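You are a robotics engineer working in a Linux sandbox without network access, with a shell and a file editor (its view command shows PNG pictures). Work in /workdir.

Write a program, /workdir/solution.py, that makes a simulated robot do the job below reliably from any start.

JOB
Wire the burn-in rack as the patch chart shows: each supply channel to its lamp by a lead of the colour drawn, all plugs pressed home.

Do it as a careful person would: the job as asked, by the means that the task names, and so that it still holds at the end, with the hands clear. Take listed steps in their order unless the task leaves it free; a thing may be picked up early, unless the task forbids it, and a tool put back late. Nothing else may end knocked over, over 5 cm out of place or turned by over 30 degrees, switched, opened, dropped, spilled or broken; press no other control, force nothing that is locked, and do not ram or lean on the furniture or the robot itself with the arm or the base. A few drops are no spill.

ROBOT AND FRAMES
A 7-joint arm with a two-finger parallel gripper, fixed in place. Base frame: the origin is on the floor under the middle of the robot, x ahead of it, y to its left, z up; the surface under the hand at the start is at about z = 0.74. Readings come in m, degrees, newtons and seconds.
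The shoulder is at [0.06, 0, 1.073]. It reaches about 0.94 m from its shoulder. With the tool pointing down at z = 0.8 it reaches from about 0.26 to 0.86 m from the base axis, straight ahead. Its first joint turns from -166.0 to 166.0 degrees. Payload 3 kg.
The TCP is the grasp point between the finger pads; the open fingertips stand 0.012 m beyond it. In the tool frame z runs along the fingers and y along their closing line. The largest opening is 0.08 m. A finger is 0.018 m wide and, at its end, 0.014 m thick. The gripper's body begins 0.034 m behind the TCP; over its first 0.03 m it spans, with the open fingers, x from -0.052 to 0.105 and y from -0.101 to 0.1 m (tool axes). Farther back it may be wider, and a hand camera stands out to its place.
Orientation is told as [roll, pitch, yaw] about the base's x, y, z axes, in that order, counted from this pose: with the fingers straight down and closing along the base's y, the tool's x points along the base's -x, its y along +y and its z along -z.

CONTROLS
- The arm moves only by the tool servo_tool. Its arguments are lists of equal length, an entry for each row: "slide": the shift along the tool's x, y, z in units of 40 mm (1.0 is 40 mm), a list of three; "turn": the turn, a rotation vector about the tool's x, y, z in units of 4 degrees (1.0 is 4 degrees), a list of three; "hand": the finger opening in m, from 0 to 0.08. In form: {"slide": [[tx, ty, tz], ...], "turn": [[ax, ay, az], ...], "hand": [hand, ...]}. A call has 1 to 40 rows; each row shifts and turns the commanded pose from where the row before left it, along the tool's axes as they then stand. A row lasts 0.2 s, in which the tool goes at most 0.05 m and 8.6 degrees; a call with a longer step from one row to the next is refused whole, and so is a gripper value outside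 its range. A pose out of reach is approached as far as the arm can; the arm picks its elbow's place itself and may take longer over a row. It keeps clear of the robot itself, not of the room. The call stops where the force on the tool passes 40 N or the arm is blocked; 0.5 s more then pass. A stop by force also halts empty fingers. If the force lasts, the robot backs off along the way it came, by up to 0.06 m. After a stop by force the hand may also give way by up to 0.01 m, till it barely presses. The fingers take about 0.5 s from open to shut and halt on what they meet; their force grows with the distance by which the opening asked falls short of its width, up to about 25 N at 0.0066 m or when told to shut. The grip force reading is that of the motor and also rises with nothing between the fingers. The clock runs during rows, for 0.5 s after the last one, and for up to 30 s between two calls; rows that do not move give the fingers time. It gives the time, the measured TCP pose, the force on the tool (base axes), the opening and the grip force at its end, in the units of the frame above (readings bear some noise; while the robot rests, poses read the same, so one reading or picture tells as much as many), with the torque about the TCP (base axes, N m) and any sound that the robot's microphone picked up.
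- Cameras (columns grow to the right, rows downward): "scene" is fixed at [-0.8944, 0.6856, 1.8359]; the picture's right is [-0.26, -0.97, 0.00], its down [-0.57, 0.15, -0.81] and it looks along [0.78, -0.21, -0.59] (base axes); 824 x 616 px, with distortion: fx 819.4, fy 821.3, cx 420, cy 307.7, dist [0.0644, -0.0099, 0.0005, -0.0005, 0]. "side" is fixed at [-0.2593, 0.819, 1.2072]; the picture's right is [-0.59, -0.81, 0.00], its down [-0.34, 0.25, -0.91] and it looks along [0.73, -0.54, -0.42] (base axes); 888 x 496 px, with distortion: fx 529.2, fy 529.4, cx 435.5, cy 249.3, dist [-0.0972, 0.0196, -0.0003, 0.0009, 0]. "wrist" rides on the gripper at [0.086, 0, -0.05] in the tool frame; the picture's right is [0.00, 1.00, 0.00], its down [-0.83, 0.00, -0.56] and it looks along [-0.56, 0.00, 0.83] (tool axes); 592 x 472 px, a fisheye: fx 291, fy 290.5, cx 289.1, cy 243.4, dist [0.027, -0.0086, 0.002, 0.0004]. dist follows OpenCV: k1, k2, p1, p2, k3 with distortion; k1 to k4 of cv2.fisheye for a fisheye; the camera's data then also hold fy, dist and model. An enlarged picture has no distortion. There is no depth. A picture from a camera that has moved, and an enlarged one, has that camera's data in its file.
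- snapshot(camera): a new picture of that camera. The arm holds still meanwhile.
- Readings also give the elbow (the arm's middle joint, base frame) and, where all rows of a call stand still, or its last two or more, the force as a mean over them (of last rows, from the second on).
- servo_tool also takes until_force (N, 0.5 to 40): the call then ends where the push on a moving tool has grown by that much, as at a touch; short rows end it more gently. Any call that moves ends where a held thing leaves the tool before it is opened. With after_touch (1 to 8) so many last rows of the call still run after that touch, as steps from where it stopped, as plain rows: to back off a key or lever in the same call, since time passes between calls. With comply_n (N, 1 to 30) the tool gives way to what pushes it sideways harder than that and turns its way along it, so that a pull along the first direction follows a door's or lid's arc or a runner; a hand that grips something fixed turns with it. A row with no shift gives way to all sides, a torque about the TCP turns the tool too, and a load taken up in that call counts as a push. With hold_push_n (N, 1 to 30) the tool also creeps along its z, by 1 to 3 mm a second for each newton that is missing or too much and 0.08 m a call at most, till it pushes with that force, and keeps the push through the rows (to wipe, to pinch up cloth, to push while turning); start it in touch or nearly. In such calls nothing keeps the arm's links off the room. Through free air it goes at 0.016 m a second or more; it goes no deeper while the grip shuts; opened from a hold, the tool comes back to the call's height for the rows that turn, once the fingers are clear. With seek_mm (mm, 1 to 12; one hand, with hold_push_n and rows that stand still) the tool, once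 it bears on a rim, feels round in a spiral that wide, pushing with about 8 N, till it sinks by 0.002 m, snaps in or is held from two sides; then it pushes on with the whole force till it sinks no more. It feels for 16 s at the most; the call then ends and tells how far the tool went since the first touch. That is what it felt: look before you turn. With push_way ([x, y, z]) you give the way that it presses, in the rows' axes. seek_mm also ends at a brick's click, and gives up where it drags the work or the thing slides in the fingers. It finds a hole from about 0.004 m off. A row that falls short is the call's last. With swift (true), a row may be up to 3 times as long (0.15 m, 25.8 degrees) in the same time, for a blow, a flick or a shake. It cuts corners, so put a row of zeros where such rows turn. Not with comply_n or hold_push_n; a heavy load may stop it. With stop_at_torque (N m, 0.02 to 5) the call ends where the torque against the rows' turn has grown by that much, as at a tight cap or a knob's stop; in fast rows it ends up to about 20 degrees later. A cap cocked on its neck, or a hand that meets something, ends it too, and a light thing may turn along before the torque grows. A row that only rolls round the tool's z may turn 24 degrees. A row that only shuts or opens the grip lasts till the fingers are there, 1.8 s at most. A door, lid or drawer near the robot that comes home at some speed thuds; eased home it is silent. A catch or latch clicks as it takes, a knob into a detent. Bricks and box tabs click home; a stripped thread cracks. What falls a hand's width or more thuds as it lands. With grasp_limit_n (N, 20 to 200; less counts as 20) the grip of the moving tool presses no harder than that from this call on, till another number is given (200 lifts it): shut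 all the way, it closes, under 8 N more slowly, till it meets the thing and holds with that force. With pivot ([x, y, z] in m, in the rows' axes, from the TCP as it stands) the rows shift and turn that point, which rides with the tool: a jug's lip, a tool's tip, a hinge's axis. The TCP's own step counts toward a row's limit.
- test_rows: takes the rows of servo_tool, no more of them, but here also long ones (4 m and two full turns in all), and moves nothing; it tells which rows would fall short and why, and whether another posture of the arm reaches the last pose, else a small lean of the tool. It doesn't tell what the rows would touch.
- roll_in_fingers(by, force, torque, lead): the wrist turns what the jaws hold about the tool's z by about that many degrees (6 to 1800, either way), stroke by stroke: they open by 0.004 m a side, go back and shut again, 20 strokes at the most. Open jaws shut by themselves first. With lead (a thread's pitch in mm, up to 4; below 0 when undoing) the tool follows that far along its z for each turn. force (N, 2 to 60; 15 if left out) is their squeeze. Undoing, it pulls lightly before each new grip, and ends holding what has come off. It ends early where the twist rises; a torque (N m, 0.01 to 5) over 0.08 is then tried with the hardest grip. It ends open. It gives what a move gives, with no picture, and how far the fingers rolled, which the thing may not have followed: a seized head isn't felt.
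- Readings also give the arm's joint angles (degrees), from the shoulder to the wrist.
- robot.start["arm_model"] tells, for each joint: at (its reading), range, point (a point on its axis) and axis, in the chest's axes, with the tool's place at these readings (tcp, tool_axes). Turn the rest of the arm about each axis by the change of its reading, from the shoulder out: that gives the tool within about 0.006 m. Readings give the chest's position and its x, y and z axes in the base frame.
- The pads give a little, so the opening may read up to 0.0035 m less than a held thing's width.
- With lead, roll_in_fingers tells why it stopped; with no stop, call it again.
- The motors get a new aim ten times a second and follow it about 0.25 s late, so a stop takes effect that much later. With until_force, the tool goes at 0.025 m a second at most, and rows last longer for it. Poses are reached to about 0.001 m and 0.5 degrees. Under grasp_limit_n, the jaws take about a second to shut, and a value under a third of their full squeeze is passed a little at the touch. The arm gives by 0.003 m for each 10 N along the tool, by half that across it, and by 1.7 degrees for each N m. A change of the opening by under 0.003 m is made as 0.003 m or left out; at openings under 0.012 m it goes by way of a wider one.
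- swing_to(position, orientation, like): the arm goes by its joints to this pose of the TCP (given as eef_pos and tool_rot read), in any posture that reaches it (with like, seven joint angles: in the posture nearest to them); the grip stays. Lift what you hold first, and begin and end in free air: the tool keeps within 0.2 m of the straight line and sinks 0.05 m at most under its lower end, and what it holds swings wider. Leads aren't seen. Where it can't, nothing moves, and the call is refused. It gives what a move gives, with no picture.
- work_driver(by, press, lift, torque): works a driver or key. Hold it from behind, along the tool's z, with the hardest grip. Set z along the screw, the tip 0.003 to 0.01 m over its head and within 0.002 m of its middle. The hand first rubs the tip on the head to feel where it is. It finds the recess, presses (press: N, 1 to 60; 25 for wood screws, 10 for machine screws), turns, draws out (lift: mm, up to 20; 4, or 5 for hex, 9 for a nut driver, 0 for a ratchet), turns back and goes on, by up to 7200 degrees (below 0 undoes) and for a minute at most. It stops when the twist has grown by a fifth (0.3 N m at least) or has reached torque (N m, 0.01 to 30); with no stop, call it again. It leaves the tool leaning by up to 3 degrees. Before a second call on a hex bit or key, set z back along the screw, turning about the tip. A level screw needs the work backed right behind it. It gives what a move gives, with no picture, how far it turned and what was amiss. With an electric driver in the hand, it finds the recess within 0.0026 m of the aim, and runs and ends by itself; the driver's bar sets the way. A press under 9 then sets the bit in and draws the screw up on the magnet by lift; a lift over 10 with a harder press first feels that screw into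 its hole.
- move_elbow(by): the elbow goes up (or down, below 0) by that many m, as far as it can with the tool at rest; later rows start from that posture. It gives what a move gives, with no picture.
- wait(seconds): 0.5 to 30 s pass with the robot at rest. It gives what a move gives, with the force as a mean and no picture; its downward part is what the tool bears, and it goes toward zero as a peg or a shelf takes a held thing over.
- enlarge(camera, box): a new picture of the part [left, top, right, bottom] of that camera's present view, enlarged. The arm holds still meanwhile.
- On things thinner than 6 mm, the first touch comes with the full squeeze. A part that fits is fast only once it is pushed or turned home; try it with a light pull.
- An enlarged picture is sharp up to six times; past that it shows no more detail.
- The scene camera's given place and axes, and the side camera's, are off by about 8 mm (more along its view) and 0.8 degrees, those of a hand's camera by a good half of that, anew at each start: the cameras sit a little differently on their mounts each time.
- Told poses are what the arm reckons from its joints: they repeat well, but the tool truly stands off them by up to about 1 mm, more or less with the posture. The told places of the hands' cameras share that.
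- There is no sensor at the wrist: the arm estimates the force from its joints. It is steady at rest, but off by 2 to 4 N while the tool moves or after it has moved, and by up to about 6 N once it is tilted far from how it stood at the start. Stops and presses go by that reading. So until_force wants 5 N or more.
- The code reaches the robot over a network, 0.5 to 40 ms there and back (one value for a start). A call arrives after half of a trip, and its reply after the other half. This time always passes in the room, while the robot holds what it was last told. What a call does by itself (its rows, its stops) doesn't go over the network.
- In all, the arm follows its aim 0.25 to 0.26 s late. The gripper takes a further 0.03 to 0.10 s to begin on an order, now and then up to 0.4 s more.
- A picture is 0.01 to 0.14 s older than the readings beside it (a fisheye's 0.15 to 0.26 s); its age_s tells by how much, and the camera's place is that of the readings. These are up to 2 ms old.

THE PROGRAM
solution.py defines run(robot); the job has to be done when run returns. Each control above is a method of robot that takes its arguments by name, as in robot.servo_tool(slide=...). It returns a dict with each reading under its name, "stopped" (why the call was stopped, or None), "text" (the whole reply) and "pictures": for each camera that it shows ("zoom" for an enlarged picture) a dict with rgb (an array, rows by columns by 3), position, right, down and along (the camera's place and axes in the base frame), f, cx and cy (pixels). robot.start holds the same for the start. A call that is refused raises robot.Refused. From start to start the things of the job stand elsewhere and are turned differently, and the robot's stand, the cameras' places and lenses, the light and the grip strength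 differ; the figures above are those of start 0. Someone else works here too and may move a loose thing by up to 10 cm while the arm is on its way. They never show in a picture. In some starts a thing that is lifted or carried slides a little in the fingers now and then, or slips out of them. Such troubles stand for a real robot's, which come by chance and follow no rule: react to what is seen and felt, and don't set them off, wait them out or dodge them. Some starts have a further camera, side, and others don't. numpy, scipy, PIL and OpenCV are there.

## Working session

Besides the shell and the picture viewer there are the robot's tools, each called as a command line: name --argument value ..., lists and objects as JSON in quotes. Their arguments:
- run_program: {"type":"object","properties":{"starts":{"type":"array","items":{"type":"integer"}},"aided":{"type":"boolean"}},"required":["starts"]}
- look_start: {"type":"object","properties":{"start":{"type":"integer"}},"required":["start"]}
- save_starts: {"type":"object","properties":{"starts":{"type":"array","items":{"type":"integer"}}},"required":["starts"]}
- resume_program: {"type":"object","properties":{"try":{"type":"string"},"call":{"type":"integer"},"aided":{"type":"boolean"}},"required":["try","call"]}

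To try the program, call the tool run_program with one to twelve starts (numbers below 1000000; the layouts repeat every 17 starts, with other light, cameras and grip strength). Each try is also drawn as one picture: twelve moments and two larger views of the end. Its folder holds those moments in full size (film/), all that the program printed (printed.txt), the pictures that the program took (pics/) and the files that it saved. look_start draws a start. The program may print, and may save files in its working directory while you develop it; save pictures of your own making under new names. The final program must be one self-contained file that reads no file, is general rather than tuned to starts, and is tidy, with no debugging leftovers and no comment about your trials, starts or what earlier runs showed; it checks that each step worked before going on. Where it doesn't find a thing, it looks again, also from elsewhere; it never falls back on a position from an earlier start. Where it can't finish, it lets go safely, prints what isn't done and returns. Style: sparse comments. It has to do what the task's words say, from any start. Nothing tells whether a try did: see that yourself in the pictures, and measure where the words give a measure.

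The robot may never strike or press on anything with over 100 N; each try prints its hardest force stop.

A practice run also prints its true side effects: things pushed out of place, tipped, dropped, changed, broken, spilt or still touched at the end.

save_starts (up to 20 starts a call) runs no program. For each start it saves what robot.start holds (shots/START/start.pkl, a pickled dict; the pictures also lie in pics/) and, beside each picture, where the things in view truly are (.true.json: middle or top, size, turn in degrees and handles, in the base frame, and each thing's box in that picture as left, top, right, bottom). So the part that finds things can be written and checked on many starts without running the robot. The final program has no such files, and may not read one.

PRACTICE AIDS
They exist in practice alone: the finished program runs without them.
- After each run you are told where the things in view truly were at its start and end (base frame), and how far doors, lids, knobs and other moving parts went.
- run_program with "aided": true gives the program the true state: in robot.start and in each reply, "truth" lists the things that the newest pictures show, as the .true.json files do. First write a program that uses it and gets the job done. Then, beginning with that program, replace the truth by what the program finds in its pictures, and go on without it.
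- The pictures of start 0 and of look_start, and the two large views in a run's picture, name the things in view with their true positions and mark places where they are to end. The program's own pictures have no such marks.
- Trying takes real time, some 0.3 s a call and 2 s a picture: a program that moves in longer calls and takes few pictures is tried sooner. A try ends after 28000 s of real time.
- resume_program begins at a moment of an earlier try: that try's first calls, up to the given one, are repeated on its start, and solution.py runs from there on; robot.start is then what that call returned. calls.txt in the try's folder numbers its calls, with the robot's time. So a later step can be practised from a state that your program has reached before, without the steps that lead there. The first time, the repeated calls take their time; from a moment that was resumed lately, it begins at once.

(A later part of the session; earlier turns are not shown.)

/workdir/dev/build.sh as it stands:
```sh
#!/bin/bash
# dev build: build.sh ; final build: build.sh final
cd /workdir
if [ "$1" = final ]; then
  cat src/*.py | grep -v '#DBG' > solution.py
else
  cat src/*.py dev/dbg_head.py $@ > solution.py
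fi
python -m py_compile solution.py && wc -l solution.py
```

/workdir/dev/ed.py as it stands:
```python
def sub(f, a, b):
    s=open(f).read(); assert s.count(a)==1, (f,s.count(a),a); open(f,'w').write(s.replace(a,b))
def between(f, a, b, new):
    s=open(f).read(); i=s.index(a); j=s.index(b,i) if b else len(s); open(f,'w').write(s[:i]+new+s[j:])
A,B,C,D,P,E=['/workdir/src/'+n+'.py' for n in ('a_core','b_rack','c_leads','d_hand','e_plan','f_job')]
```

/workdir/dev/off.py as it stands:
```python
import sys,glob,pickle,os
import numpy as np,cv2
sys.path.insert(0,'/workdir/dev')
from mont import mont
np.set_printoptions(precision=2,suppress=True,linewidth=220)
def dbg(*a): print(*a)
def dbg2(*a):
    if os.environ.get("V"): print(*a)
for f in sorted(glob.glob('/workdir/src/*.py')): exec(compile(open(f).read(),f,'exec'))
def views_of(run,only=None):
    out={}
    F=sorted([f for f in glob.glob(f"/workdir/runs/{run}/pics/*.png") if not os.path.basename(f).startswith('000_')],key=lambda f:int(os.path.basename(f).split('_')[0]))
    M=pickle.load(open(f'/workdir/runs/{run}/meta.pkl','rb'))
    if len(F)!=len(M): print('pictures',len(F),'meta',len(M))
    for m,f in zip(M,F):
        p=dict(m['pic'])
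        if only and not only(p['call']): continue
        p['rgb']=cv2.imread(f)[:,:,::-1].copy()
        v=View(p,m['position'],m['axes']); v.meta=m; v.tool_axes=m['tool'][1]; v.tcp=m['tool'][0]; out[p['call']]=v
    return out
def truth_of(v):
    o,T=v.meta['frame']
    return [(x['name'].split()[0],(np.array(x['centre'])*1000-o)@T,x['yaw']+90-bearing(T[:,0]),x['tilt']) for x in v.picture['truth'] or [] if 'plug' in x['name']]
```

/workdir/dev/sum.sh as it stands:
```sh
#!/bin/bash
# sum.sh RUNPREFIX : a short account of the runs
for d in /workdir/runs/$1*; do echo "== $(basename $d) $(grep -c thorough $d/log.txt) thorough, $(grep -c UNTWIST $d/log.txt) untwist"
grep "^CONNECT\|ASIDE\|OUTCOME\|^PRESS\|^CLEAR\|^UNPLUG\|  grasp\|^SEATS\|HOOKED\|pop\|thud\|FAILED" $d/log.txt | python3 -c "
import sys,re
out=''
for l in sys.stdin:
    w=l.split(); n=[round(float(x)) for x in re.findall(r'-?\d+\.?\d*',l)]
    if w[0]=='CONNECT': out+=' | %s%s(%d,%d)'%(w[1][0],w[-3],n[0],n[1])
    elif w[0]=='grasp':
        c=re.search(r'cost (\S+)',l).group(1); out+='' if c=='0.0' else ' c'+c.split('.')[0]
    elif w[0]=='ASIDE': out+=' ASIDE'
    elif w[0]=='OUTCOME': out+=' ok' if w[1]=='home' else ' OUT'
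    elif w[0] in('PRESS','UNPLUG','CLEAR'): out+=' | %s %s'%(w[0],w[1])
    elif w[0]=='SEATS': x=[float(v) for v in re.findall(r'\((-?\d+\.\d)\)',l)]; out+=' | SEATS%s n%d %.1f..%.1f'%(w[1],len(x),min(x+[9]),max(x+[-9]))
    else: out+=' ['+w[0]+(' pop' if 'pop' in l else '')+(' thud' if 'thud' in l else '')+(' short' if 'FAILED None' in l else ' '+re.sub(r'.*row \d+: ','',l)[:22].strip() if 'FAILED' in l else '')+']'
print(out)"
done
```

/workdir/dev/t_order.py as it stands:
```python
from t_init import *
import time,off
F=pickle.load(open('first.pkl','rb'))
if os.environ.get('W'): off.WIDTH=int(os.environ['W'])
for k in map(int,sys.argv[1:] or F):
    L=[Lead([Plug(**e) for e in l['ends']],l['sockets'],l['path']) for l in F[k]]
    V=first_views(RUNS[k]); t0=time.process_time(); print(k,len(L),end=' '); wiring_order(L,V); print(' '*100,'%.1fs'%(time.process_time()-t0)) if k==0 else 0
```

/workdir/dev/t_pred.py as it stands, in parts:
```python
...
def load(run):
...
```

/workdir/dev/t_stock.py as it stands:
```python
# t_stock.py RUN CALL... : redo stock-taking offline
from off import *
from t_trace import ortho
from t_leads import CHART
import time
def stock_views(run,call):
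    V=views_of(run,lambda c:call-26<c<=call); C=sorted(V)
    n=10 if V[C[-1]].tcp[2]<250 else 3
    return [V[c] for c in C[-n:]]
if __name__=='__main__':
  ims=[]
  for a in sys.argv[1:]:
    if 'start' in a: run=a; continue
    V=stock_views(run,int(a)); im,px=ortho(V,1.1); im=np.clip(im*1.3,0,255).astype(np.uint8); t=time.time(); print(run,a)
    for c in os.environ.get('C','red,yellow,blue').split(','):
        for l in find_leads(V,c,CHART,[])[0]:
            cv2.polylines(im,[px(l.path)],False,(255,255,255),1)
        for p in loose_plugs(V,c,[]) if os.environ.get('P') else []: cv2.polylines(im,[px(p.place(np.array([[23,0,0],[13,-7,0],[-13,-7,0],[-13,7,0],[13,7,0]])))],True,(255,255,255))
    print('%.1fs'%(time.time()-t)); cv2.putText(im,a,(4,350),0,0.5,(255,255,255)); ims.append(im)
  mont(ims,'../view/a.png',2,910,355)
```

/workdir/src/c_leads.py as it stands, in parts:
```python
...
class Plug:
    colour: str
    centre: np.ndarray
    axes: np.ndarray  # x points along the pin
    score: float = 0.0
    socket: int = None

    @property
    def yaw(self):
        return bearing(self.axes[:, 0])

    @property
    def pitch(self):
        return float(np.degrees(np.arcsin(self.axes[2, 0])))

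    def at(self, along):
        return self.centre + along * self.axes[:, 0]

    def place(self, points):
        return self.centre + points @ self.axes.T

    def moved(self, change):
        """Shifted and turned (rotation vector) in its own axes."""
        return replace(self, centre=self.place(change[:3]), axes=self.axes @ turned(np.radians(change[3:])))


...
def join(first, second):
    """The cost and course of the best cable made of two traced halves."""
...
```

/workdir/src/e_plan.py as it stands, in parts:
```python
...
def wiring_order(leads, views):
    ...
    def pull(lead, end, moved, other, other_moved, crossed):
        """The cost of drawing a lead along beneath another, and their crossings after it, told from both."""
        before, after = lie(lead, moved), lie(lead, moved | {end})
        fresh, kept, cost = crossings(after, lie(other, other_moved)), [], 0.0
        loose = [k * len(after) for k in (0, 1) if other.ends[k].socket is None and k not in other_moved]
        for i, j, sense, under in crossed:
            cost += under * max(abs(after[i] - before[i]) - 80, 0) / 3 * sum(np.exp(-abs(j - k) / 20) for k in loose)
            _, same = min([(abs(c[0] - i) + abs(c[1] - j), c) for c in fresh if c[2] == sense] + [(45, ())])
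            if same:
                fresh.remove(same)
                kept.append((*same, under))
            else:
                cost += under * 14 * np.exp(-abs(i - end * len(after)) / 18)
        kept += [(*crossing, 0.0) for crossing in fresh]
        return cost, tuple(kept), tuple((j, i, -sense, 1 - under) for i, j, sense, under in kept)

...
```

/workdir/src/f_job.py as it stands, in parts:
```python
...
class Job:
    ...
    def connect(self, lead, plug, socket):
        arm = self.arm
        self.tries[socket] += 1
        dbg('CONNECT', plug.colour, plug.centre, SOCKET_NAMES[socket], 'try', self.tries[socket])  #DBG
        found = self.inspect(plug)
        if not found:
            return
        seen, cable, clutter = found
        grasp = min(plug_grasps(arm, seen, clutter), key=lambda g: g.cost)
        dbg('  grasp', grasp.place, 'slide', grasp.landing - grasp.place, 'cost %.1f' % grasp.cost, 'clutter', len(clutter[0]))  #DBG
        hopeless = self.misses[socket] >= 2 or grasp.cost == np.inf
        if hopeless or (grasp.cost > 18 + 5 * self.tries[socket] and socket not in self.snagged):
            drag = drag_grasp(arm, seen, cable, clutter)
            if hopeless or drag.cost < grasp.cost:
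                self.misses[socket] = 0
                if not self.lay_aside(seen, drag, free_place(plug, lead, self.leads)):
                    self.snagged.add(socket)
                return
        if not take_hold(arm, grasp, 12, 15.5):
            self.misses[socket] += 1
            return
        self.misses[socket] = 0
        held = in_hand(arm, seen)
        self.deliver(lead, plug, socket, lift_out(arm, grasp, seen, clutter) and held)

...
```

```bash
cd /workdir && dev/sum.sh 012; cat dev/t_seq.py
```

```text
== 012_start68 1 thorough, 1 untwist
 | yC(-115,81) ok | y4(-100,17) ok | y3(-83,-40) c9 ok | r5(-112,-172) ok | yD(-99,-105) c4 ok | b6(-66,-318) ok | bE(-90,-375) ok | UNPLUG C [#255 pop] OUT | b2(-132,151) c5 ok | yC(-94,108) ok | r1(-161,292) ok | bA(-127,215) ok | rB(-186,347) ok | rF(-112,-223) ok | SEATS446 n12 -0.1..0.2
== 012_start70 0 thorough, 1 untwist
 | y3(-125,-10) ok | b6(-81,-318) ok | bE(-96,-379) ok | rF(-88,-213) cinf ASIDE | rF(-70,-170) c26 | rF(-67,-173) c3 ok | yD(-100,-67) ok | r5(-84,-145) c0 ok | y4(-83,71) ok | bA(-132,128) c7 ok | b2(-172,67) ok | yC(-62,133) c6 ok | r1(-163,292) ok | rB(-139,350) ok | SEATS423 n12 -0.3..0.2
== 012_start80 6 thorough, 3 untwist
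 [#1 short] | y4(-123,11) ok | r1(-145,283) ok | rB(-117,337) ok | bA(-74,222) ok | b2(-85,161) c6 ok | yC(-107,70) c1 ok | y3(-105,-58) ok | r5(-134,-176) ok | yD(-80,-115) ok | b6(-100,-295) ok | rF(-96,-199) c84 ASIDE | bE(-70,-237) cinf ASIDE [#354 the force on the tool] | bE(-41,-216) cinf ASIDE [#375 the force on the tool] | bE(-44,-216) c256 [#395 the force on the tool] | bE(-28,-223) cinf ASIDE | rF(-22,-188) c342 [#438 the force on the tool] | rF(-23,-188) c284 [#458 the force on the tool] [#461 pop] [held] [#465 the force on the tool] [held] [held] OUT [#476 the force on the tool] | yD(-73,-119) cinf ASIDE | bE(-120,-248) ok | yD(-127,-170) c7 [held] OUT | PRESS 3 | yD(-99,-201) cinf ASIDE [#620 the force on the tool] | yD(-127,-130) c12 [#640 the force on the tool] | rF(-134,-77) c23 | rF(-110,-105) c50 [#684 the force on the tool] | yD(-99,-131) c14 ok | rF(-102,-104) c61 ASIDE | rF(-92,-127) c26 [#757 pop] ok | b6(-79,-240) cinf ASIDE [#785 the force on the tool] | b6(-111,-254) | b6(-111,-254) | b6(-111,-254) | b6(-111,-254) | SEATS896 n10 -0.3..2.0 | PRESS 3 | b6(-109,-252) | b6(-109,-252) | b6(-109,-252) | SEATS986 n11 -0.3..2.3 | PRESS D | SEATS1030 n11 -0.4..0.4
== 012_start81 2 thorough, 1 untwist
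 | yC(-113,79) ok | b2(-136,139) ok | y4(-124,-2) ok | r1(-137,271) ok | rB(-103,325) ok | bA(-128,201) ok | y3(-44,-50) c4 ok | r5(-84,-171) ok | yD(-40,-111) ok | b6(-81,-315) ok | bE(-103,-372) ok | rF(-111,-225) ok | SEATS409 n12 -0.3..0.5
== 012_start83 0 thorough, 1 untwist
 | r1(-58,259) ok | rB(-53,320) c6 ok | bA(-48,214) ok | yC(-108,54) ok | b2(-43,153) ok | y4(-138,3) ok | rF(-94,-251) ok | y3(-79,-64) ok | r5(-90,-191) ok | yD(-77,-126) c4 ok | b6(-82,-306) c11 ok | bE(-112,-360) c0 ok | SEATS382 n12 -0.3..0.7
== 012_start84 0 thorough, 1 untwist
 | r1(-41,266) ok | rB(-52,327) c3 ok | bA(-63,204) ok | yC(-123,62) ok | b2(-45,145) ok | y4(-130,1) ok | r5(-91,-187) ok | yD(-84,-112) ok | b6(-56,-334) ok | rF(-108,-247) ok | y3(-93,-51) ok | bE(-47,-394) cinf ASIDE | bE(-158,-288) ok | SEATS403 n12 -0.2..0.4
# t_seq.py RUN Y0 Y1 CALL0 CALL1 : orthos of the stock-takings between two calls
from off import *
from t_stock import stock_views
ims=[]; a=sys.argv[1:]
while a:
    run,y0,y1,c0,c1=a[0],*map(int,a[1:5]); a=a[5:]
    log=open(f'../runs/{run}/log.txt').read().split('\n')
    for i,l in enumerate(log):
        if l.startswith('STOCK') and 'thorough' not in l and c0<=int(l.split()[1])<=c1:
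            c=int(l.split()[1]); V=list(views_of(run,lambda k:c-6<k<=c).values())
            v=min(V,key=lambda v:abs(v.tcp[1]-(y0+y1)/2))
            X,Y=np.mgrid[20:-345:-1.0,y0:y1:-1.0]
            im=np.clip(v.warp(v.rgb,np.stack([X,Y,0*X+15],-1))[:,:,::-1]*1.35,0,255).astype(np.uint8).copy()
            nxt=next((m for m in log[i:] if m.startswith(('CONNECT','PRESS','CLEAR','SEATS'))),'').split()
            cv2.putText(im,'%s %d %s'%(run[9:],c,' '.join(nxt[:2]+nxt[-3:-2])),(4,355),0,0.5,(255,255,255)); ims.append(im)
mont(ims,'../view/a.png',4,480,365)
```

```bash
cd /workdir/dev && time python t_order.py; cat t_drag.py; cat t_init.py
```

```text
0 6   ORDER 28 5d1 Dc1d6 Fc1 4 2d9 A Cc2 1c3 B 3c2 6c3 Ec1
                                                                                                     1.1s
1 6   ORDER 34 2 1d15 B F Ec1p4 D Ac1d5 Cc3 5c1d3 3 6 4c1
2 6   ORDER 23 3 5d4 6 E Fd5 Dc3 4d3 2d7 C Ac1 1c1 B
3 6   ORDER 6 4d1 2 1 B A Cc2 3 5 Dd2 6 E Fc1
4 6   ORDER 14 2 Cc7 1 B Ac1 4 3d2 D 6 5c1 E Fc3
5 6   ORDER 29 Ac3 4 Cd3 2 Fc1 3 5c5 Dc6 6 1c2 Bc2 Ec6
6 6   ORDER 36 1 B Ad5 Cc1 2c13d2 4 Fd1 3 5 Dc1 6c13 E
7 6   ORDER 18 3 5 Ec1 Dc1d1 4 2c5 C 1 B F Ad8 6c1
8 6   ORDER 13 5 6 E F 3 Dc2 4c2d2 C 2c2 1 B Ac4
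9 6   ORDER 7 3 5 6 E F D 4d4 2 C 1 A Bc2
10 6   ORDER 20 A 4 6 E Fd4 Dc2d2 Cd3 3c3 2c4 1 B 5c2
11 6   ORDER 13 4 2 Cc3d2 1 B Ac1 3 5 D 6 E Fc1d5
12 6   ORDER 18 4 2 1 B A Cc2 3 5d11 D F 6c4 E
13 6   ORDER 19 2 1 B Ad8 4 Cc3 3c2 5d1 D F 6c5 Ec1
14 6   ORDER 26 Fd11 D 4 2 1 Ad4 Cc1 3c1 6 5c7 E B
15 6   ORDER 9 4 2 1 B A C 3 5d3 D Fc1 6c3 Ec1
16 6   ORDER 3 4 2 1 B A C 3c1d1 5 Dd1 6 E F
from t_pred import *
R=[]; cur=None
for run,s,t,a,b,k in moves():
    if run!=cur: cur=run; 
    V=None
    for o in s['leads']:
        if o is a: continue
        o2=[x for x in t['leads'] if x.sockets==o.sockets]
        loose=[e for e in (0,1) if o.ends[e].socket is None]
        if not o2 or not loose: continue
        d=max(np.linalg.norm(o.ends[e].centre-o2[0].ends[e].centre) for e in loose)
        dy=max(abs(wrap(o.ends[e].yaw-o2[0].ends[e].yaw)) for e in loose)
        X=crossings(flat(a.line),flat(o.line))
        if X and V is None: V=list(views_of(run,lambda c:c in s['calls']).values())
        X=[(i,j,sn,underneath(a,i,o,j,V)) for i,j,sn in X]
        after=course(a,frozenset([k])); before=flat(a.line); n=len(before)
        F=crossings(after,flat(o.line))
        R.append((run[:3]+run[9:],s['call'],SOCKET_NAMES[a.sockets[k]],SOCKET_NAMES[o.sockets[0]],d,dy,[(abs(i-k*n),min(abs(j-e*n) for e in loose),u,round(abs(after[i]-before[i]))) for i,j,sn,u in X],len(F),len(loose)))
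pickle.dump(R,open('drag.pkl','wb'))
from off import *
RUNS={0:'008_start0',1:'007_start1',2:'008_start2',3:'010_start54',4:'010_start55',5:'010_start56',6:'008_start6',7:'010_start58',8:'010_start59',9:'010_start60',10:'007_start10',11:'011_start62',12:'011_start63',13:'011_start64',14:'011_start65',15:'011_start66',16:'011_start67'}
def first_views(run):
    log=open(f'../runs/{run}/log.txt').read().split('\n')
    c=int(next(l for l in log if l.startswith('STOCK')).split()[1])
    return list(views_of(run,lambda k:c-6<k<=c).values())
def ortho3(V,s=1.0):
    X,Y=np.mgrid[10:-345:-s,450:-450:-s]; P=np.stack([X,Y,0*X+3],-1)
    k=np.argmin([np.abs(Y-v.tcp[1]) for v in V],0); im=np.zeros(X.shape+(3,),np.uint8)
    for i,v in enumerate(V): im[k==i]=v.warp(v.rgb,P)[k==i][:,::-1]
    return np.clip(im*(150/np.median(im)),0,255).astype(np.uint8)
if __name__=='__main__':
  ims=[]
  for k in map(int,sys.argv[1:]):
    im=ortho3(first_views(RUNS[k])); cv2.putText(im,str(k),(4,345),0,0.8,(0,0,0),2); ims.append(im)
  mont(ims,'../view/a.png',2,900,355)
real	0m20.880s
user	0m20.505s
sys	0m0.173s
```

```bash
cd /workdir/dev && python t_init.py 0 1 2 6 12 14
```

```text
(no output)
```

View /workdir/view/a.png

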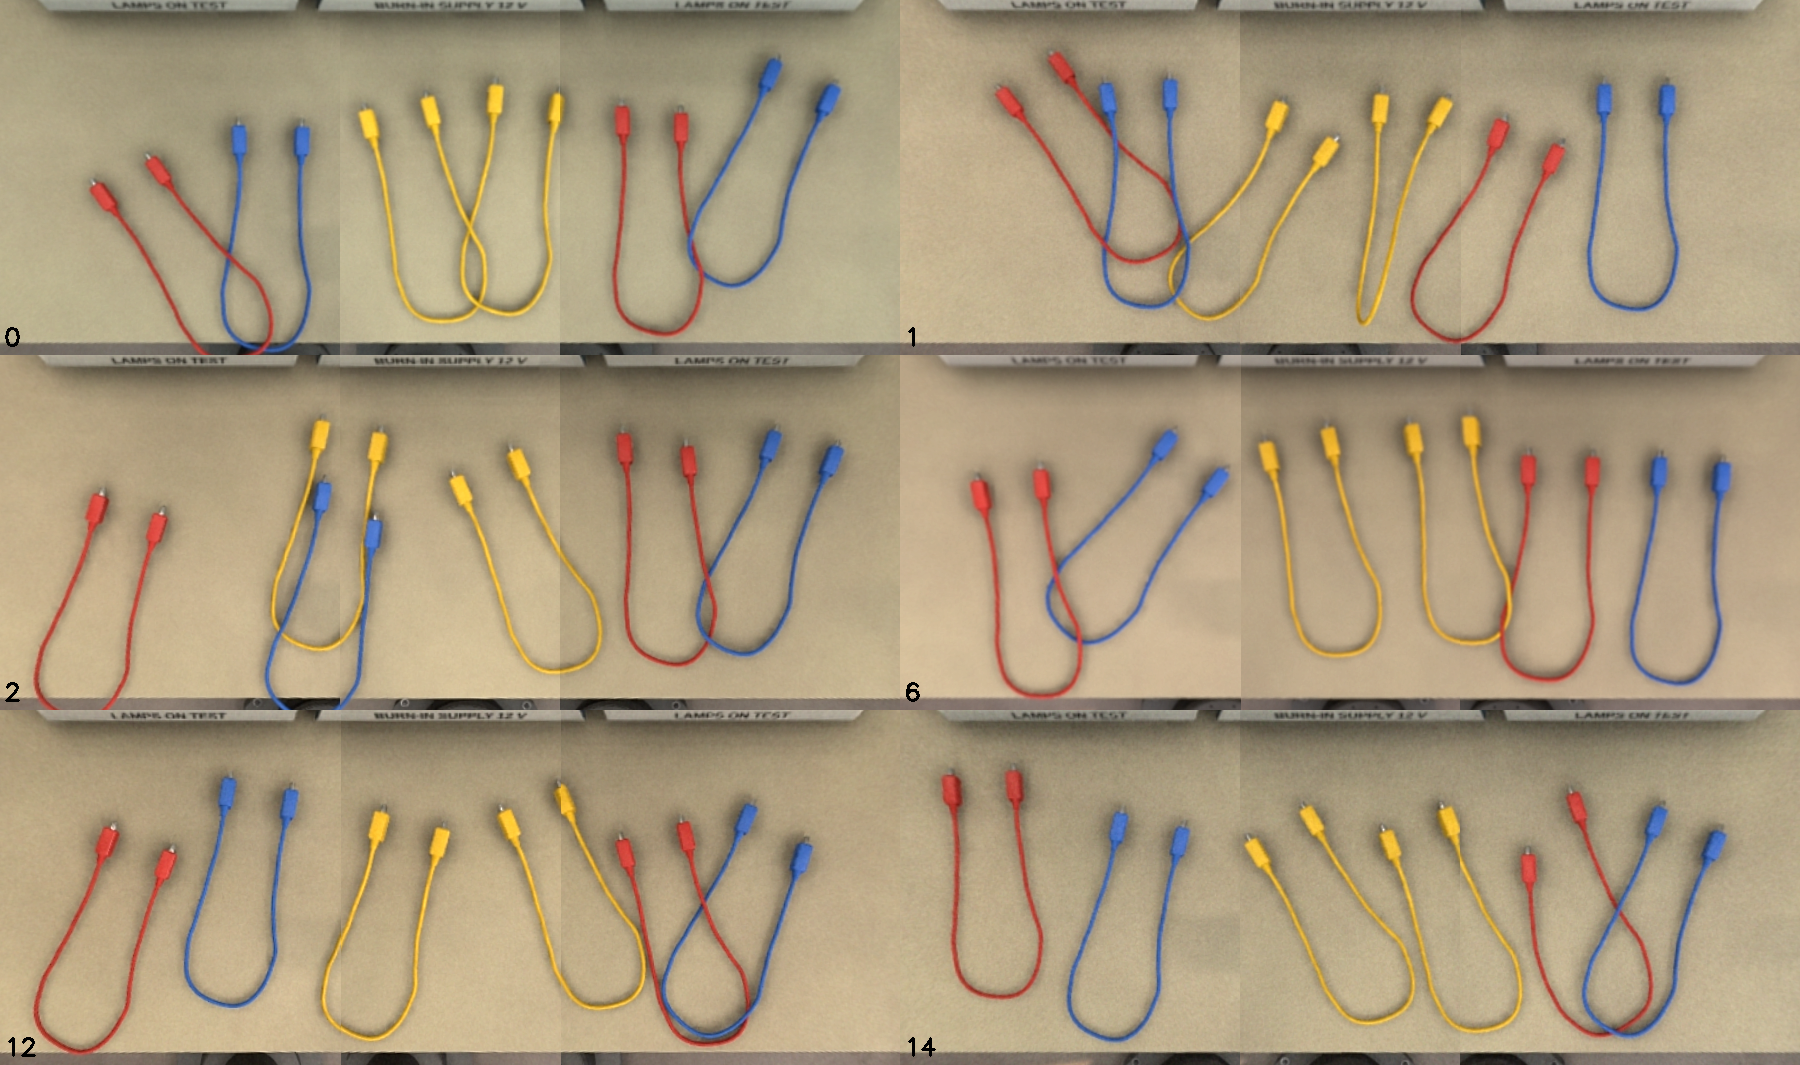

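```bash
cd /workdir/dev && python - <<'E'
import pickle,numpy as np
R=pickle.load(open('drag.pkl','rb'))
print(len(R))
for r in sorted(R,key=lambda r:-r[4]):
    X=[x for x in r[6] if x[2]>0]
    if X or r[4]>25:
        c=sum(u*max(d-80,0)/3*np.exp(-j/20) for i,j,u,d in X)
        print(r[0],r[1],r[2],r[3],'d%.0f y%.0f'%(r[4],r[5]),' '.join('%d/%d%s%d'%(i,j,'U' if u==1 else '?' if u else 'o',d) for i,j,u,d in r[6]),'->',r[7],'L',r[8],'c%.0f'%c)
E
```

```text
732
0071 80 1 A d48 y41 46/22o22 32/22U31 28/19U48 15/7U129 -> 2 L 2 c12
01280 292 6 5 d44 y102 13/13U174 29/31U76 51/21U18 55/16o5 -> 3 L 1 c16
01167 232 D 5 d42 y2 25/24o91 20/19U91 -> 1 L 2 c1
0086 158 1 A d41 y12 26/34o173 16/25o206 -> 2 L 2 c0
01166 383 6 5 d35 y175 8/12o99 22/35o110 60/35o3 62/32o2 -> 4 L 2 c0
01054 120 A C d29 y66 34/20U162 45/11o86 -> 0 L 2 c10
01166 262 6 5 d27 y54 16/14U139 38/30o69 -> 2 L 2 c10
01270 63 6 5 d25 y80 22/20U136 31/29o112 -> 2 L 2 c7
0082 142 6 5 d24 y76 22/20U137 31/29o112 -> 2 L 2 c7
01163 203 6 5 d20 y58 14/13U165 45/30o87 -> 2 L 2 c15
01280 235 5 6 d15 y36 42/26U158 59/15o29 -> 0 L 2 c7
01281 316 6 5 d9 y63 22/16o121 27/20U97 -> 1 L 1 c2
01268 193 6 5 d9 y61 22/15o117 28/20U84 -> 1 L 1 c0
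01268 77 4 3 d8 y36 22/22?86 18/18?87 -> 0 L 2 c1
01270 301 2 C d6 y14 8/19U143 -> 1 L 1 c8
0080 126 C 3 d6 y26 30/26?154 47/11o55 -> 0 L 2 c3
01060 233 4 A d6 y30 47/19U73 35/30o155 -> 0 L 2 c0
01162 205 6 5 d5 y21 22/18U136 33/28U117 -> 2 L 2 c11
01164 291 E 5 d3 y2 45/15o8 30/19U44 -> 2 L 2 c0
01270 273 A C d3 y33 13/23o244 60/32U51 -> 1 L 1 c0
0080 42 2 B d3 y1 55/19U39 38/35U144 -> 0 L 2 c4
0086 306 3 5 d3 y12 34/20U95 35/20U91 36/20U84 -> 1 L 2 c4
01167 204 3 5 d2 y9 40/30o98 49/21U46 -> 0 L 2 c0
01060 205 C A d2 y5 23/25U56 28/30o52 -> 2 L 2 c0
01054 91 2 C d2 y6 34/25U63 29/20o64 -> 1 L 2 c0
01055 175 D 5 d2 y7 22/26U90 15/19o91 -> 1 L 2 c1
01059 206 4 A d2 y7 52/15U22 41/25U77 -> 0 L 2 c0
01281 77 2 C d2 y6 68/51U3 62/45U11 19/31U153 -> 3 L 1 c5
01056 63 C A d2 y6 19/6U86 26/12U78 37/16U58 -> 2 L 2 c1
0080 269 6 5 d2 y5 27/19o101 32/24U92 -> 2 L 2 c1
0082 170 E 5 d2 y3 47/14o7 46/20U5 -> 2 L 2 c0
01056 35 4 A d2 y7 51/8U20 40/18U79 25/18U94 -> 1 L 2 c2
01270 91 E 5 d2 y6 47/14U6 47/20U6 -> 2 L 2 c0
0082 113 4 A d2 y6 35/18U104 -> 2 L 2 c3
01166 290 E 5 d1 y4 44/17U6 44/20U6 -> 2 L 2 c0
01280 521 E 3 d1 y1 58/37?1 51/40U11 50/7o13 -> 3 L 1 c0
01270 245 4 A d1 y6 42/21U100 -> 2 L 2 c2
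01164 177 C 3 d1 y1 33/30?162 49/15o58 -> 0 L 2 c3
01284 288 F 6 d1 y9 16/39U157 -> 1 L 1 c4
00710 54 C 3 d1 y2 20/24?162 54/5o24 -> 0 L 2 c4
01268 353 A B d1 y13 21/34U199 -> 1 L 1 c7
01059 234 C A d1 y0 18/13U84 20/14U83 22/17U82 22/16U82 -> 1 L 2 c2
0080 297 E 5 d1 y0 43/12o9 31/19U35 -> 2 L 2 c0
01284 204 5 3 d1 y0 21/23o107 30/32U96 -> 1 L 2 c1
01281 260 5 6 d1 y5 47/31o77 52/26U48 -> 0 L 2 c0
00710 28 4 3 d1 y0 40/36?59 17/15?79 -> 2 L 2 c0
0082 84 C A d1 y1 30/21U67 -> 1 L 2 c0
0086 278 D 5 d1 y0 32/24U69 27/19o69 -> 1 L 2 c0
01284 288 F 3 d1 y0 29/32U158 -> 1 L 1 c5
0071 161 4 A d1 y1 53/20U36 53/22U36 41/34U144 41/36U144 -> 0 L 2 c7
01284 316 3 6 d1 y1 43/40U65 -> 1 L 1 c0
01283 260 5 6 d1 y0 20/25U130 36/21o110 50/8o43 -> 1 L 2 c5
01268 135 5 6 d1 y0 48/31o81 53/27U46 -> 0 L 2 c0
01281 344 E 5 d1 y2 45/19U5 -> 1 L 1 c0
0071 120 B A d1 y3 42/16U15 42/19U15 -> 2 L 2 c0
01280 521 E 5 d1 y5 51/5o11 38/33U43 37/33U53 36/33U58 34/36o79 -> 1 L 1 c0
01164 262 6 5 d1 y2 25/20o120 30/25U104 -> 2 L 2 c2
01283 204 F 6 d1 y1 30/34U132 13/16o145 -> 3 L 2 c3
01060 91 5 3 d1 y2 22/20U86 33/30U87 -> 2 L 2 c1
01268 221 E 5 d0 y1 45/18U4 -> 1 L 1 c0
01283 148 2 C d0 y2 29/43U73 -> 1 L 1 c0
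01281 288 D 5 d0 y0 25/44U67 -> 1 L 1 c0
01268 296 C A d0 y5 27/33U103 -> 1 L 1 c1
01177 159 5 3 d0 y2 22/20U89 33/30U90 -> 2 L 2 c2
01281 35 C 3 d0 y1 53/29?87 55/27?73 -> 0 L 2 c0
01165 177 C 3 d0 y0 37/16?145 52/1o37 -> 0 L 2 c5
01055 147 3 5 d0 y0 48/30U85 52/25o55 -> 0 L 2 c0
0080 98 4 3 d0 y1 32/31?95 20/20?93 -> 2 L 2 c1
01280 264 D 5 d0 y1 17/46U97 -> 1 L 1 c1
01284 148 2 C d0 y1 29/43U68 -> 1 L 1 c0
01268 164 D 5 d0 y1 11/51U134 -> 1 L 1 c1
01268 267 2 B d0 y0 54/19U46 38/34U143 -> 0 L 2 c4
```

```bash
cd /workdir/dev && python - <<'E'
from ed import *
sub(P,"""            cost += under * max(abs(after[i] - before[i]) - 80, 0) / 3 * sum(np.exp(-abs(j - k) / 20) for k in loose)
""","""            cost += under * max(abs(after[i] - before[i]) - 90, 0) / 2 * sum(np.exp(-((j - k) / 22) ** 2) for k in loose)
""")
sub(C,'''    @property
    def loose(self):
        return [plug for plug in self.ends if plug.socket is None]

''','')
E
python t_order.py; grep -n "ORDER\|CONNECT" ../runs/011_start65/log.txt | head -40
```

```text
0 6   ORDER 23 2d6 A Cc2d4 4 3c2 5d1 Dc1 F 1c3 B 6c3 Ec1
                                                                                                     1.2s
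1 6   ORDER 33 F Ec1p4 D 2 Ac7d3 Cc2 5c1d1 3 4c1 1 6 Bc12
2 6   ORDER 22 3 5d2 6 E Fd5 Dc3 4d2 2d7 C Ac1 1c1 B
3 6   ORDER 5 4d1 2 1 B A Cc2 3 5 Dd1 6 E Fc1
4 6   ORDER 13 4 2 Cc7 1 B Ac1 3d1 D 6 5c1 E Fc3
5 6   ORDER 28 Ac3 4 Cd2 2 Fc1 3 5c5 1c2 Dc6 6 Bc2 Ec6
6 6   ORDER 27 1 B Ad5 Cc1 2c13 4 3d2 5 D 6 E Fc1d5
7 6   ORDER 17 3 5 Ec1 Dc1 4 2c5 C 1 B F Ad8 6c1
8 6   ORDER 13 5 6 E F 3 Dc2 4c2d2 C 2c2 1 B Ac4
9 6   ORDER 5 3 5 6 E F D 4d3 2 C 1 A Bc2
10 6   ORDER 18 6 E A Fd4 Dc2d4 C 5c1 2c3 4 1 B 3c3
11 6   ORDER 11 4 2 Cc3d1 1 B Ac1 3 5 D 6 E Fc1d5
12 6   ORDER 16 4 2 1 B A Cc2 Fd6 D 5c1d1 3c1 6c4 E
13 6   ORDER 19 2 1 B Ad8 4 Cc3 3c2 5d1 D F 6c5 Ec1
14 6   ORDER 20 4 2 1 Ad3 Cc1 3c1 5d10 Dc3 6 Fd2 E B
15 6   ORDER 8 4 2 1 B A C 3 5d2 D Fc1 6c3 Ec1
16 6   ORDER 3 4 2 1 B A C 3c1d1 5 D 6 E F
26:CONNECT red [-67.69 334.2    7.46] 1 try 1
56:CONNECT red [-70.42 394.75   6.67] B try 1
86:CONNECT blue [-122.56  171.53    6.63] 2 try 1
117:CONNECT blue [-108.2   232.05    6.54] A try 1
148:CONNECT yellow [-101.61   37.75    6.74] 4 try 1
178:CONNECT yellow [-133.18   91.1     7.27] C try 1
208:CONNECT yellow [-125.06  -38.67    6.59] 3 try 1
238:CONNECT yellow [-101.59  -96.7     6.47] D try 1
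268:CONNECT blue [-102.38 -304.74    6.18] 6 try 1
298:CONNECT blue [-122.6  -357.83    6.41] E try 1
328:CONNECT red [-148.06 -178.45    6.48] 5 try 1
359:CONNECT red [ -88.04 -226.06    6.46] F try 1
```

```bash
cd /workdir/dev && python t_seq.py 012_start80 30 -450 280 900; grep -n "CONNECT\|ASIDE\|  grasp\|inspect" ../runs/012_start80/log.txt | sed -n '28,200p' | cut -c1-190
```

```text
320:CONNECT blue [-100.12 -294.57    7.27] 6 try 1
325:  inspect 300 [-100.4  -294.      7.85] yaw -21 pitch 1 [0.79, 0.9, 0.84, 0.89] 
326:  grasp [-103.19 -292.9    16.81] slide [0. 0. 0.] cost 0.0 clutter 2428
352:CONNECT red [ -95.58 -198.73    6.96] F try 1
357:  inspect 328 [ -96.02 -197.84    8.88] yaw -76 pitch -7 [0.79, 0.89, 0.9, 0.61] 
358:  grasp [ -96.76 -194.96   21.52] slide [ 4.72 -5.17  0.  ] cost 84.3 clutter 3479
359:  ASIDE [-19.1   61.9   11.36] yaw -248 slide [-26.46  64.81   0.  ] cost 29.4 to [-100.   -258.73    7.  ]
375:CONNECT blue [ -70.35 -237.23    7.86] E try 1
380:  inspect 349 [ -71.17 -236.01   10.28] yaw -85 pitch -15 [0.79, 0.86, 0.8, 0.77] 
381:  grasp [ -71.45 -233.13   20.05] slide [0. 0. 0.] cost inf clutter 2446
382:  ASIDE [-14.18  60.92  22.66] yaw -28 slide [-6.18  3.29  0.  ] cost 21.8 to [-100.   -252.23    7.  ]
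399:CONNECT blue [ -41.41 -215.88    8.16] E try 2
404:  inspect 371 [ -42.35 -215.56   10.87] yaw -41 pitch -15 [0.84, 0.87, 0.76, 0.8] 
405:  grasp [ -44.53 -213.63   20.62] slide [0. 0. 0.] cost inf clutter 2202
406:  ASIDE [-51.03  37.6   20.32] yaw -33 slide [0. 0. 0.] cost 28.3 to [-100.   -245.88    7.  ]
422:CONNECT blue [ -43.65 -215.97    9.07] E try 3
427:  inspect 392 [ -44.37 -215.22   11.25] yaw -39 pitch -16 [0.82, 0.79, 0.8, 0.87] 
428:  grasp [ -46.62 -213.42   24.37] slide [-68.8   12.92   0.  ] cost 256.6 clutter 2338
444:CONNECT blue [ -27.9  -222.78    9.21] E try 4
449:  inspect 413 [ -27.67 -222.39    8.73] yaw -41 pitch -2 [0.8, 0.61, 0.71, 0.8] 
450:  grasp [ -29.95 -220.45   17.85] slide [0. 0. 0.] cost inf clutter 2418
451:  ASIDE [-40.36  30.8   10.91] yaw 1 slide [0. 0. 0.] cost 14.7 to [-100.   -237.78    7.  ]
467:CONNECT red [ -22.36 -188.22    8.22] F try 2
472:  inspect 434 [ -22.29 -188.44    7.35] yaw -14 pitch 1 [0.85, 0.78, 0.72, 0.86] 
473:  grasp [ -25.2  -187.72   16.29] slide [-70.23 -14.97  13.52] cost 342.3 clutter 2664
490:CONNECT red [ -22.92 -188.44    8.31] F try 3
495:  inspect 456 [ -22.75 -188.27    8.88] yaw -19 pitch 7 [0.84, 0.87, 0.64, 0.89] 
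496:  grasp [ -25.57 -187.31   17.52] slide [0. 0. 0.] cost 284.2 clutter 2711
531:CONNECT yellow [ -72.77 -118.85    7.45] D try 2
536:  inspect 493 [ -72.46 -119.18    7.09] yaw -84 pitch -1 [0.84, 0.77, 0.84, 0.83] 
537:  grasp [ -72.79 -116.2    16.13] slide [0. 0. 0.] cost inf clutter 3115
538:  ASIDE [-62.58  21.81  42.91] yaw 40 slide [42.7  36.23  0.  ] cost 31.4 to [-100.   -163.85    7.  ]
566:CONNECT blue [-119.7  -248.05    9.53] E try 5
571:  inspect 529 [-119.78 -248.01    9.71] yaw 16 pitch -1 [0.88, 0.87, 0.85, 0.85] 
572:  grasp [-122.67 -248.84   18.75] slide [0. 0. 0.] cost 0.0 clutter 1456
609:CONNECT yellow [-126.62 -169.69   10.47] D try 3
614:  inspect 571 [-126.89 -169.99   12.3 ] yaw -77 pitch -28 [0.66, 0.64, 0.7, 0.83] 
615:  grasp [-127.49 -167.4    22.7 ] slide [  4.73 -20.46   0.  ] cost 7.3 clutter 1840
658:CONNECT yellow [ -98.95 -201.48    9.8 ] D try 4
663:  inspect 615 [ -99.19 -201.54   10.06] yaw -87 pitch -15 [0.9, 0.86, 0.86, 0.8] 
664:  grasp [ -99.33 -198.64   19.85] slide [0. 0. 0.] cost inf clutter 3649
665:  ASIDE [-7.69 34.27 33.86] yaw 26 slide [18.8   9.36  0.  ] cost 14.3 to [-190.    -81.48    7.  ]
682:CONNECT yellow [-127.4  -129.74   10.43] D try 5
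687:  inspect 637 [-127.36 -129.53   10.46] yaw -86 pitch -4 [0.74, 0.75, 0.68, 0.4] 
688:  grasp [-127.56 -126.55   19.68] slide [  1.4  -20.95   0.  ] cost 12.5 clutter 2434
704:CONNECT red [-133.84  -76.52    8.47] F try 4
709:  inspect 658 [-134.51  -76.19   11.14] yaw 87 pitch -21 [0.77, 0.83, 0.77, 0.81] 
710:  grasp [-134.66  -78.99   21.21] slide [ 3.38 62.91  0.  ] cost 23.0 clutter 2515
726:CONNECT red [-110.27 -104.93    9.17] F try 5
731:  inspect 679 [-110.45 -103.74   10.65] yaw 70 pitch -18 [0.77, 0.78, 0.0, 0.7] 
732:  grasp [-111.41 -106.43   20.59] slide [-44.42  33.39  10.87] cost 50.5 clutter 4235
749:CONNECT yellow [ -98.89 -131.24   12.21] D try 6
754:  inspect 701 [ -98.86 -131.03   13.19] yaw -38 pitch -27 [0.84, 0.58, 0.75, 0.77] 
755:  grasp [-100.97 -129.39   26.85] slide [ 16.55 -12.92   0.  ] cost 14.2 clutter 4358
782:CONNECT red [-102.34 -104.16   10.61] F try 6
787:  inspect 730 [-102.21 -103.52    9.28] yaw 90 pitch -3 [0.78, 0.74, 0.76, 0.73] 
788:  grasp [-102.22 -106.51   21.75] slide [  1.68 -64.48   9.49] cost 61.9 clutter 4693
789:  ASIDE [ -8.34 -42.93  68.11] yaw 26 slide [0. 0. 0.] cost 14.0 to [-160.    -44.16    7.  ]
804:CONNECT red [ -91.88 -127.31   11.39] F try 7
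809:  inspect 750 [ -91.26 -126.72   10.9 ] yaw 74 pitch -8 [0.7, 0.79, 0.65, 0.89] 
810:  grasp [ -92.08 -129.58   23.61] slide [-18.62 -30.7    8.71] cost 26.3 clutter 4403
838:CONNECT blue [ -79.44 -240.18   16.61] 6 try 2
843:  inspect 780 [ -79.49 -239.82   17.02] yaw 117 pitch -2 [0.24, 0.72, 0.23, 0.17] 
844:  grasp [ -78.13 -242.49   26.1 ] slide [0. 0. 0.] cost inf clutter 3226
845:  ASIDE [ 1.36 -2.67 12.38] yaw -35 slide [-57.35  40.13   0.  ] cost 92.1 to [-130.   -270.18    7.  ]
862:CONNECT blue [-110.87 -254.02    8.55] 6 try 3
867:  inspect 802 [-109.79 -253.33    8.95] yaw 109 pitch 26 [0.17, 0.5, 0.16, 0.14] 
877:CONNECT blue [-110.52 -253.71    8.28] 6 try 4
882:  inspect 817 [-109.85 -253.25    9.3 ] yaw 110 pitch 27 [0.17, 0.49, 0.17, 0.14] 
892:CONNECT blue [-110.88 -253.81    8.67] 6 try 5
897:  inspect 832 [-110.02 -253.35    8.43] yaw 111 pitch 27 [0.14, 0.5, 0.13, 0.15] 
907:CONNECT blue [-110.72 -254.33    8.29] 6 try 6
912:  inspect 847 [-109.88 -253.81    8.4 ] yaw 111 pitch 28 [0.13, 0.47, 0.14, 0.12] 
972:CONNECT blue [-109.27 -251.85    9.69] 6 try 7
977:  inspect 920 [-108.73 -251.72    9.58] yaw 107 pitch 26 [0.19, 0.35, 0.16, 0.15] 
987:CONNECT blue [-108.7  -251.93    9.09] 6 try 8
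992:  inspect 935 [-109.09 -251.9    10.16] yaw 105 pitch 24 [0.25, 0.36, 0.16, 0.15] 
1003:CONNECT blue [-109.18 -252.29    8.98] 6 try 9
1008:  inspect 951 [-108.97 -251.99    9.23] yaw 106 pitch 25 [0.2, 0.37, 0.16, 0.13] 
```

View /workdir/view/a.png

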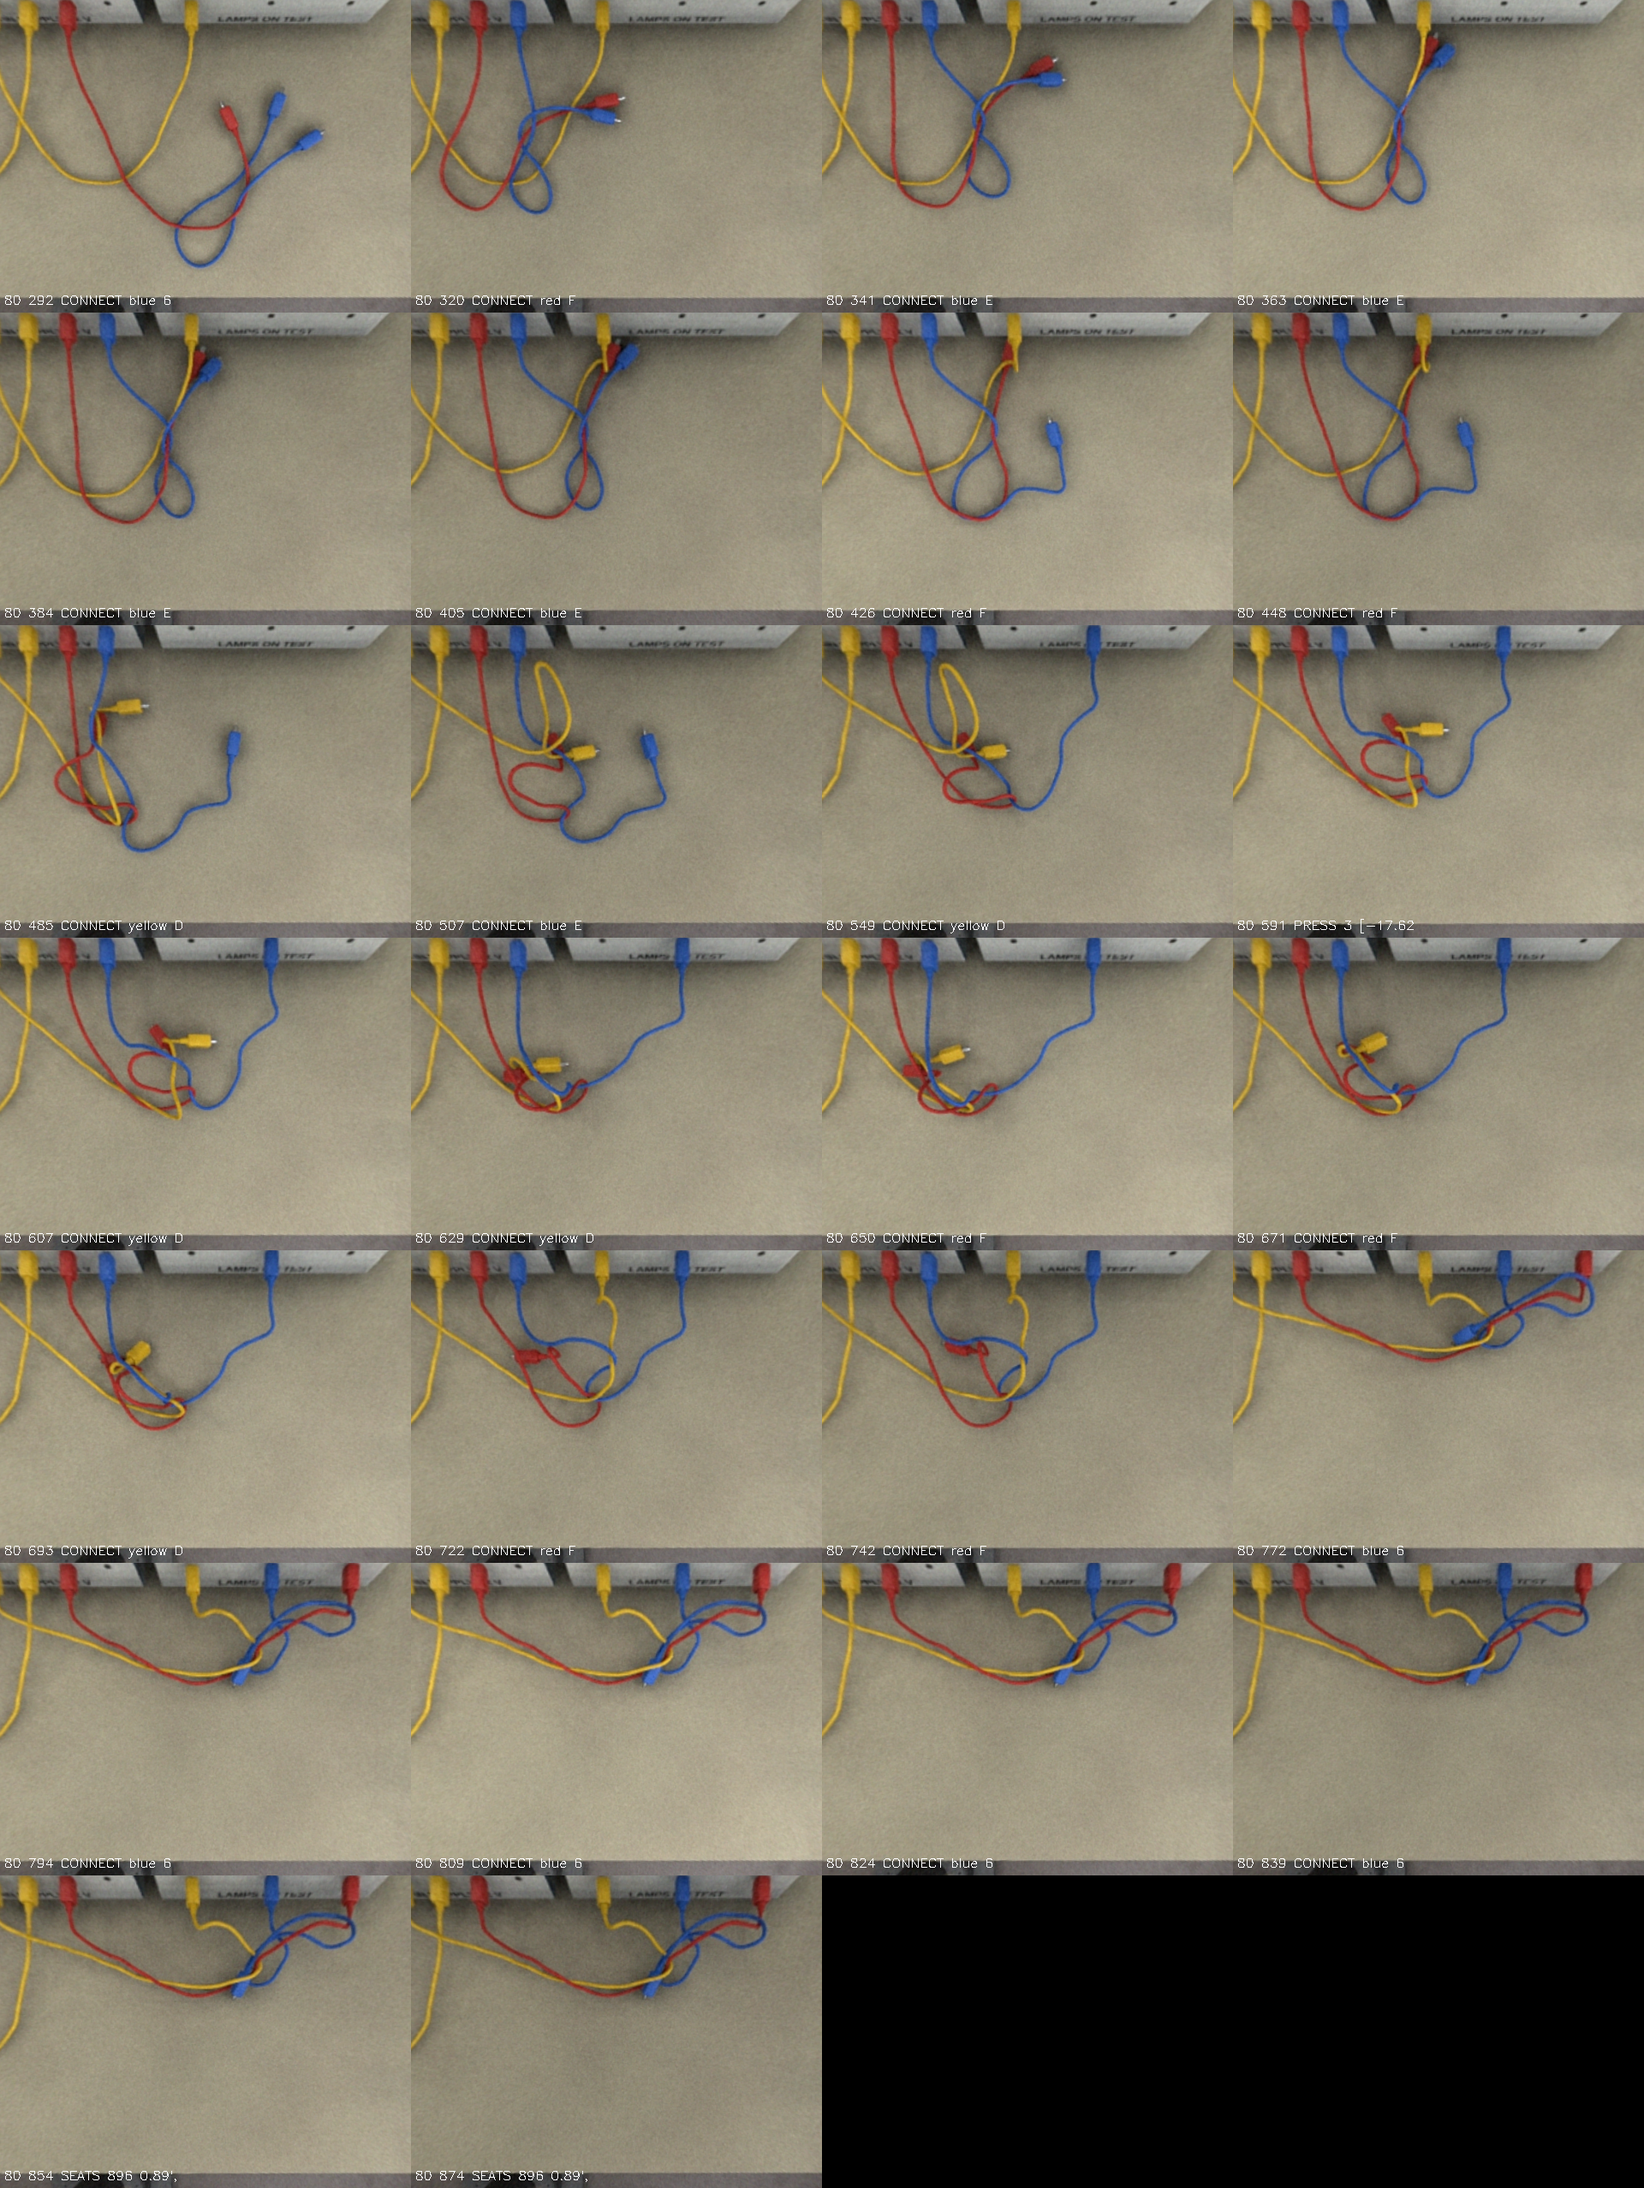

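```bash
cd /workdir/dev && python - <<'E'
from ed import *
sub(E,"""        hopeless = self.misses[socket] >= 2 or grasp.cost == np.inf
        if hopeless or (grasp.cost > 18 + 5 * self.tries[socket] and socket not in self.snagged):
""","""        hopeless = self.misses[socket] >= 2
        if hopeless or grasp.cost > 18 + 5 * self.tries[socket] + 40 * (socket in self.snagged):
""")
E
./build.sh
```

```text
1489 solution.py
```

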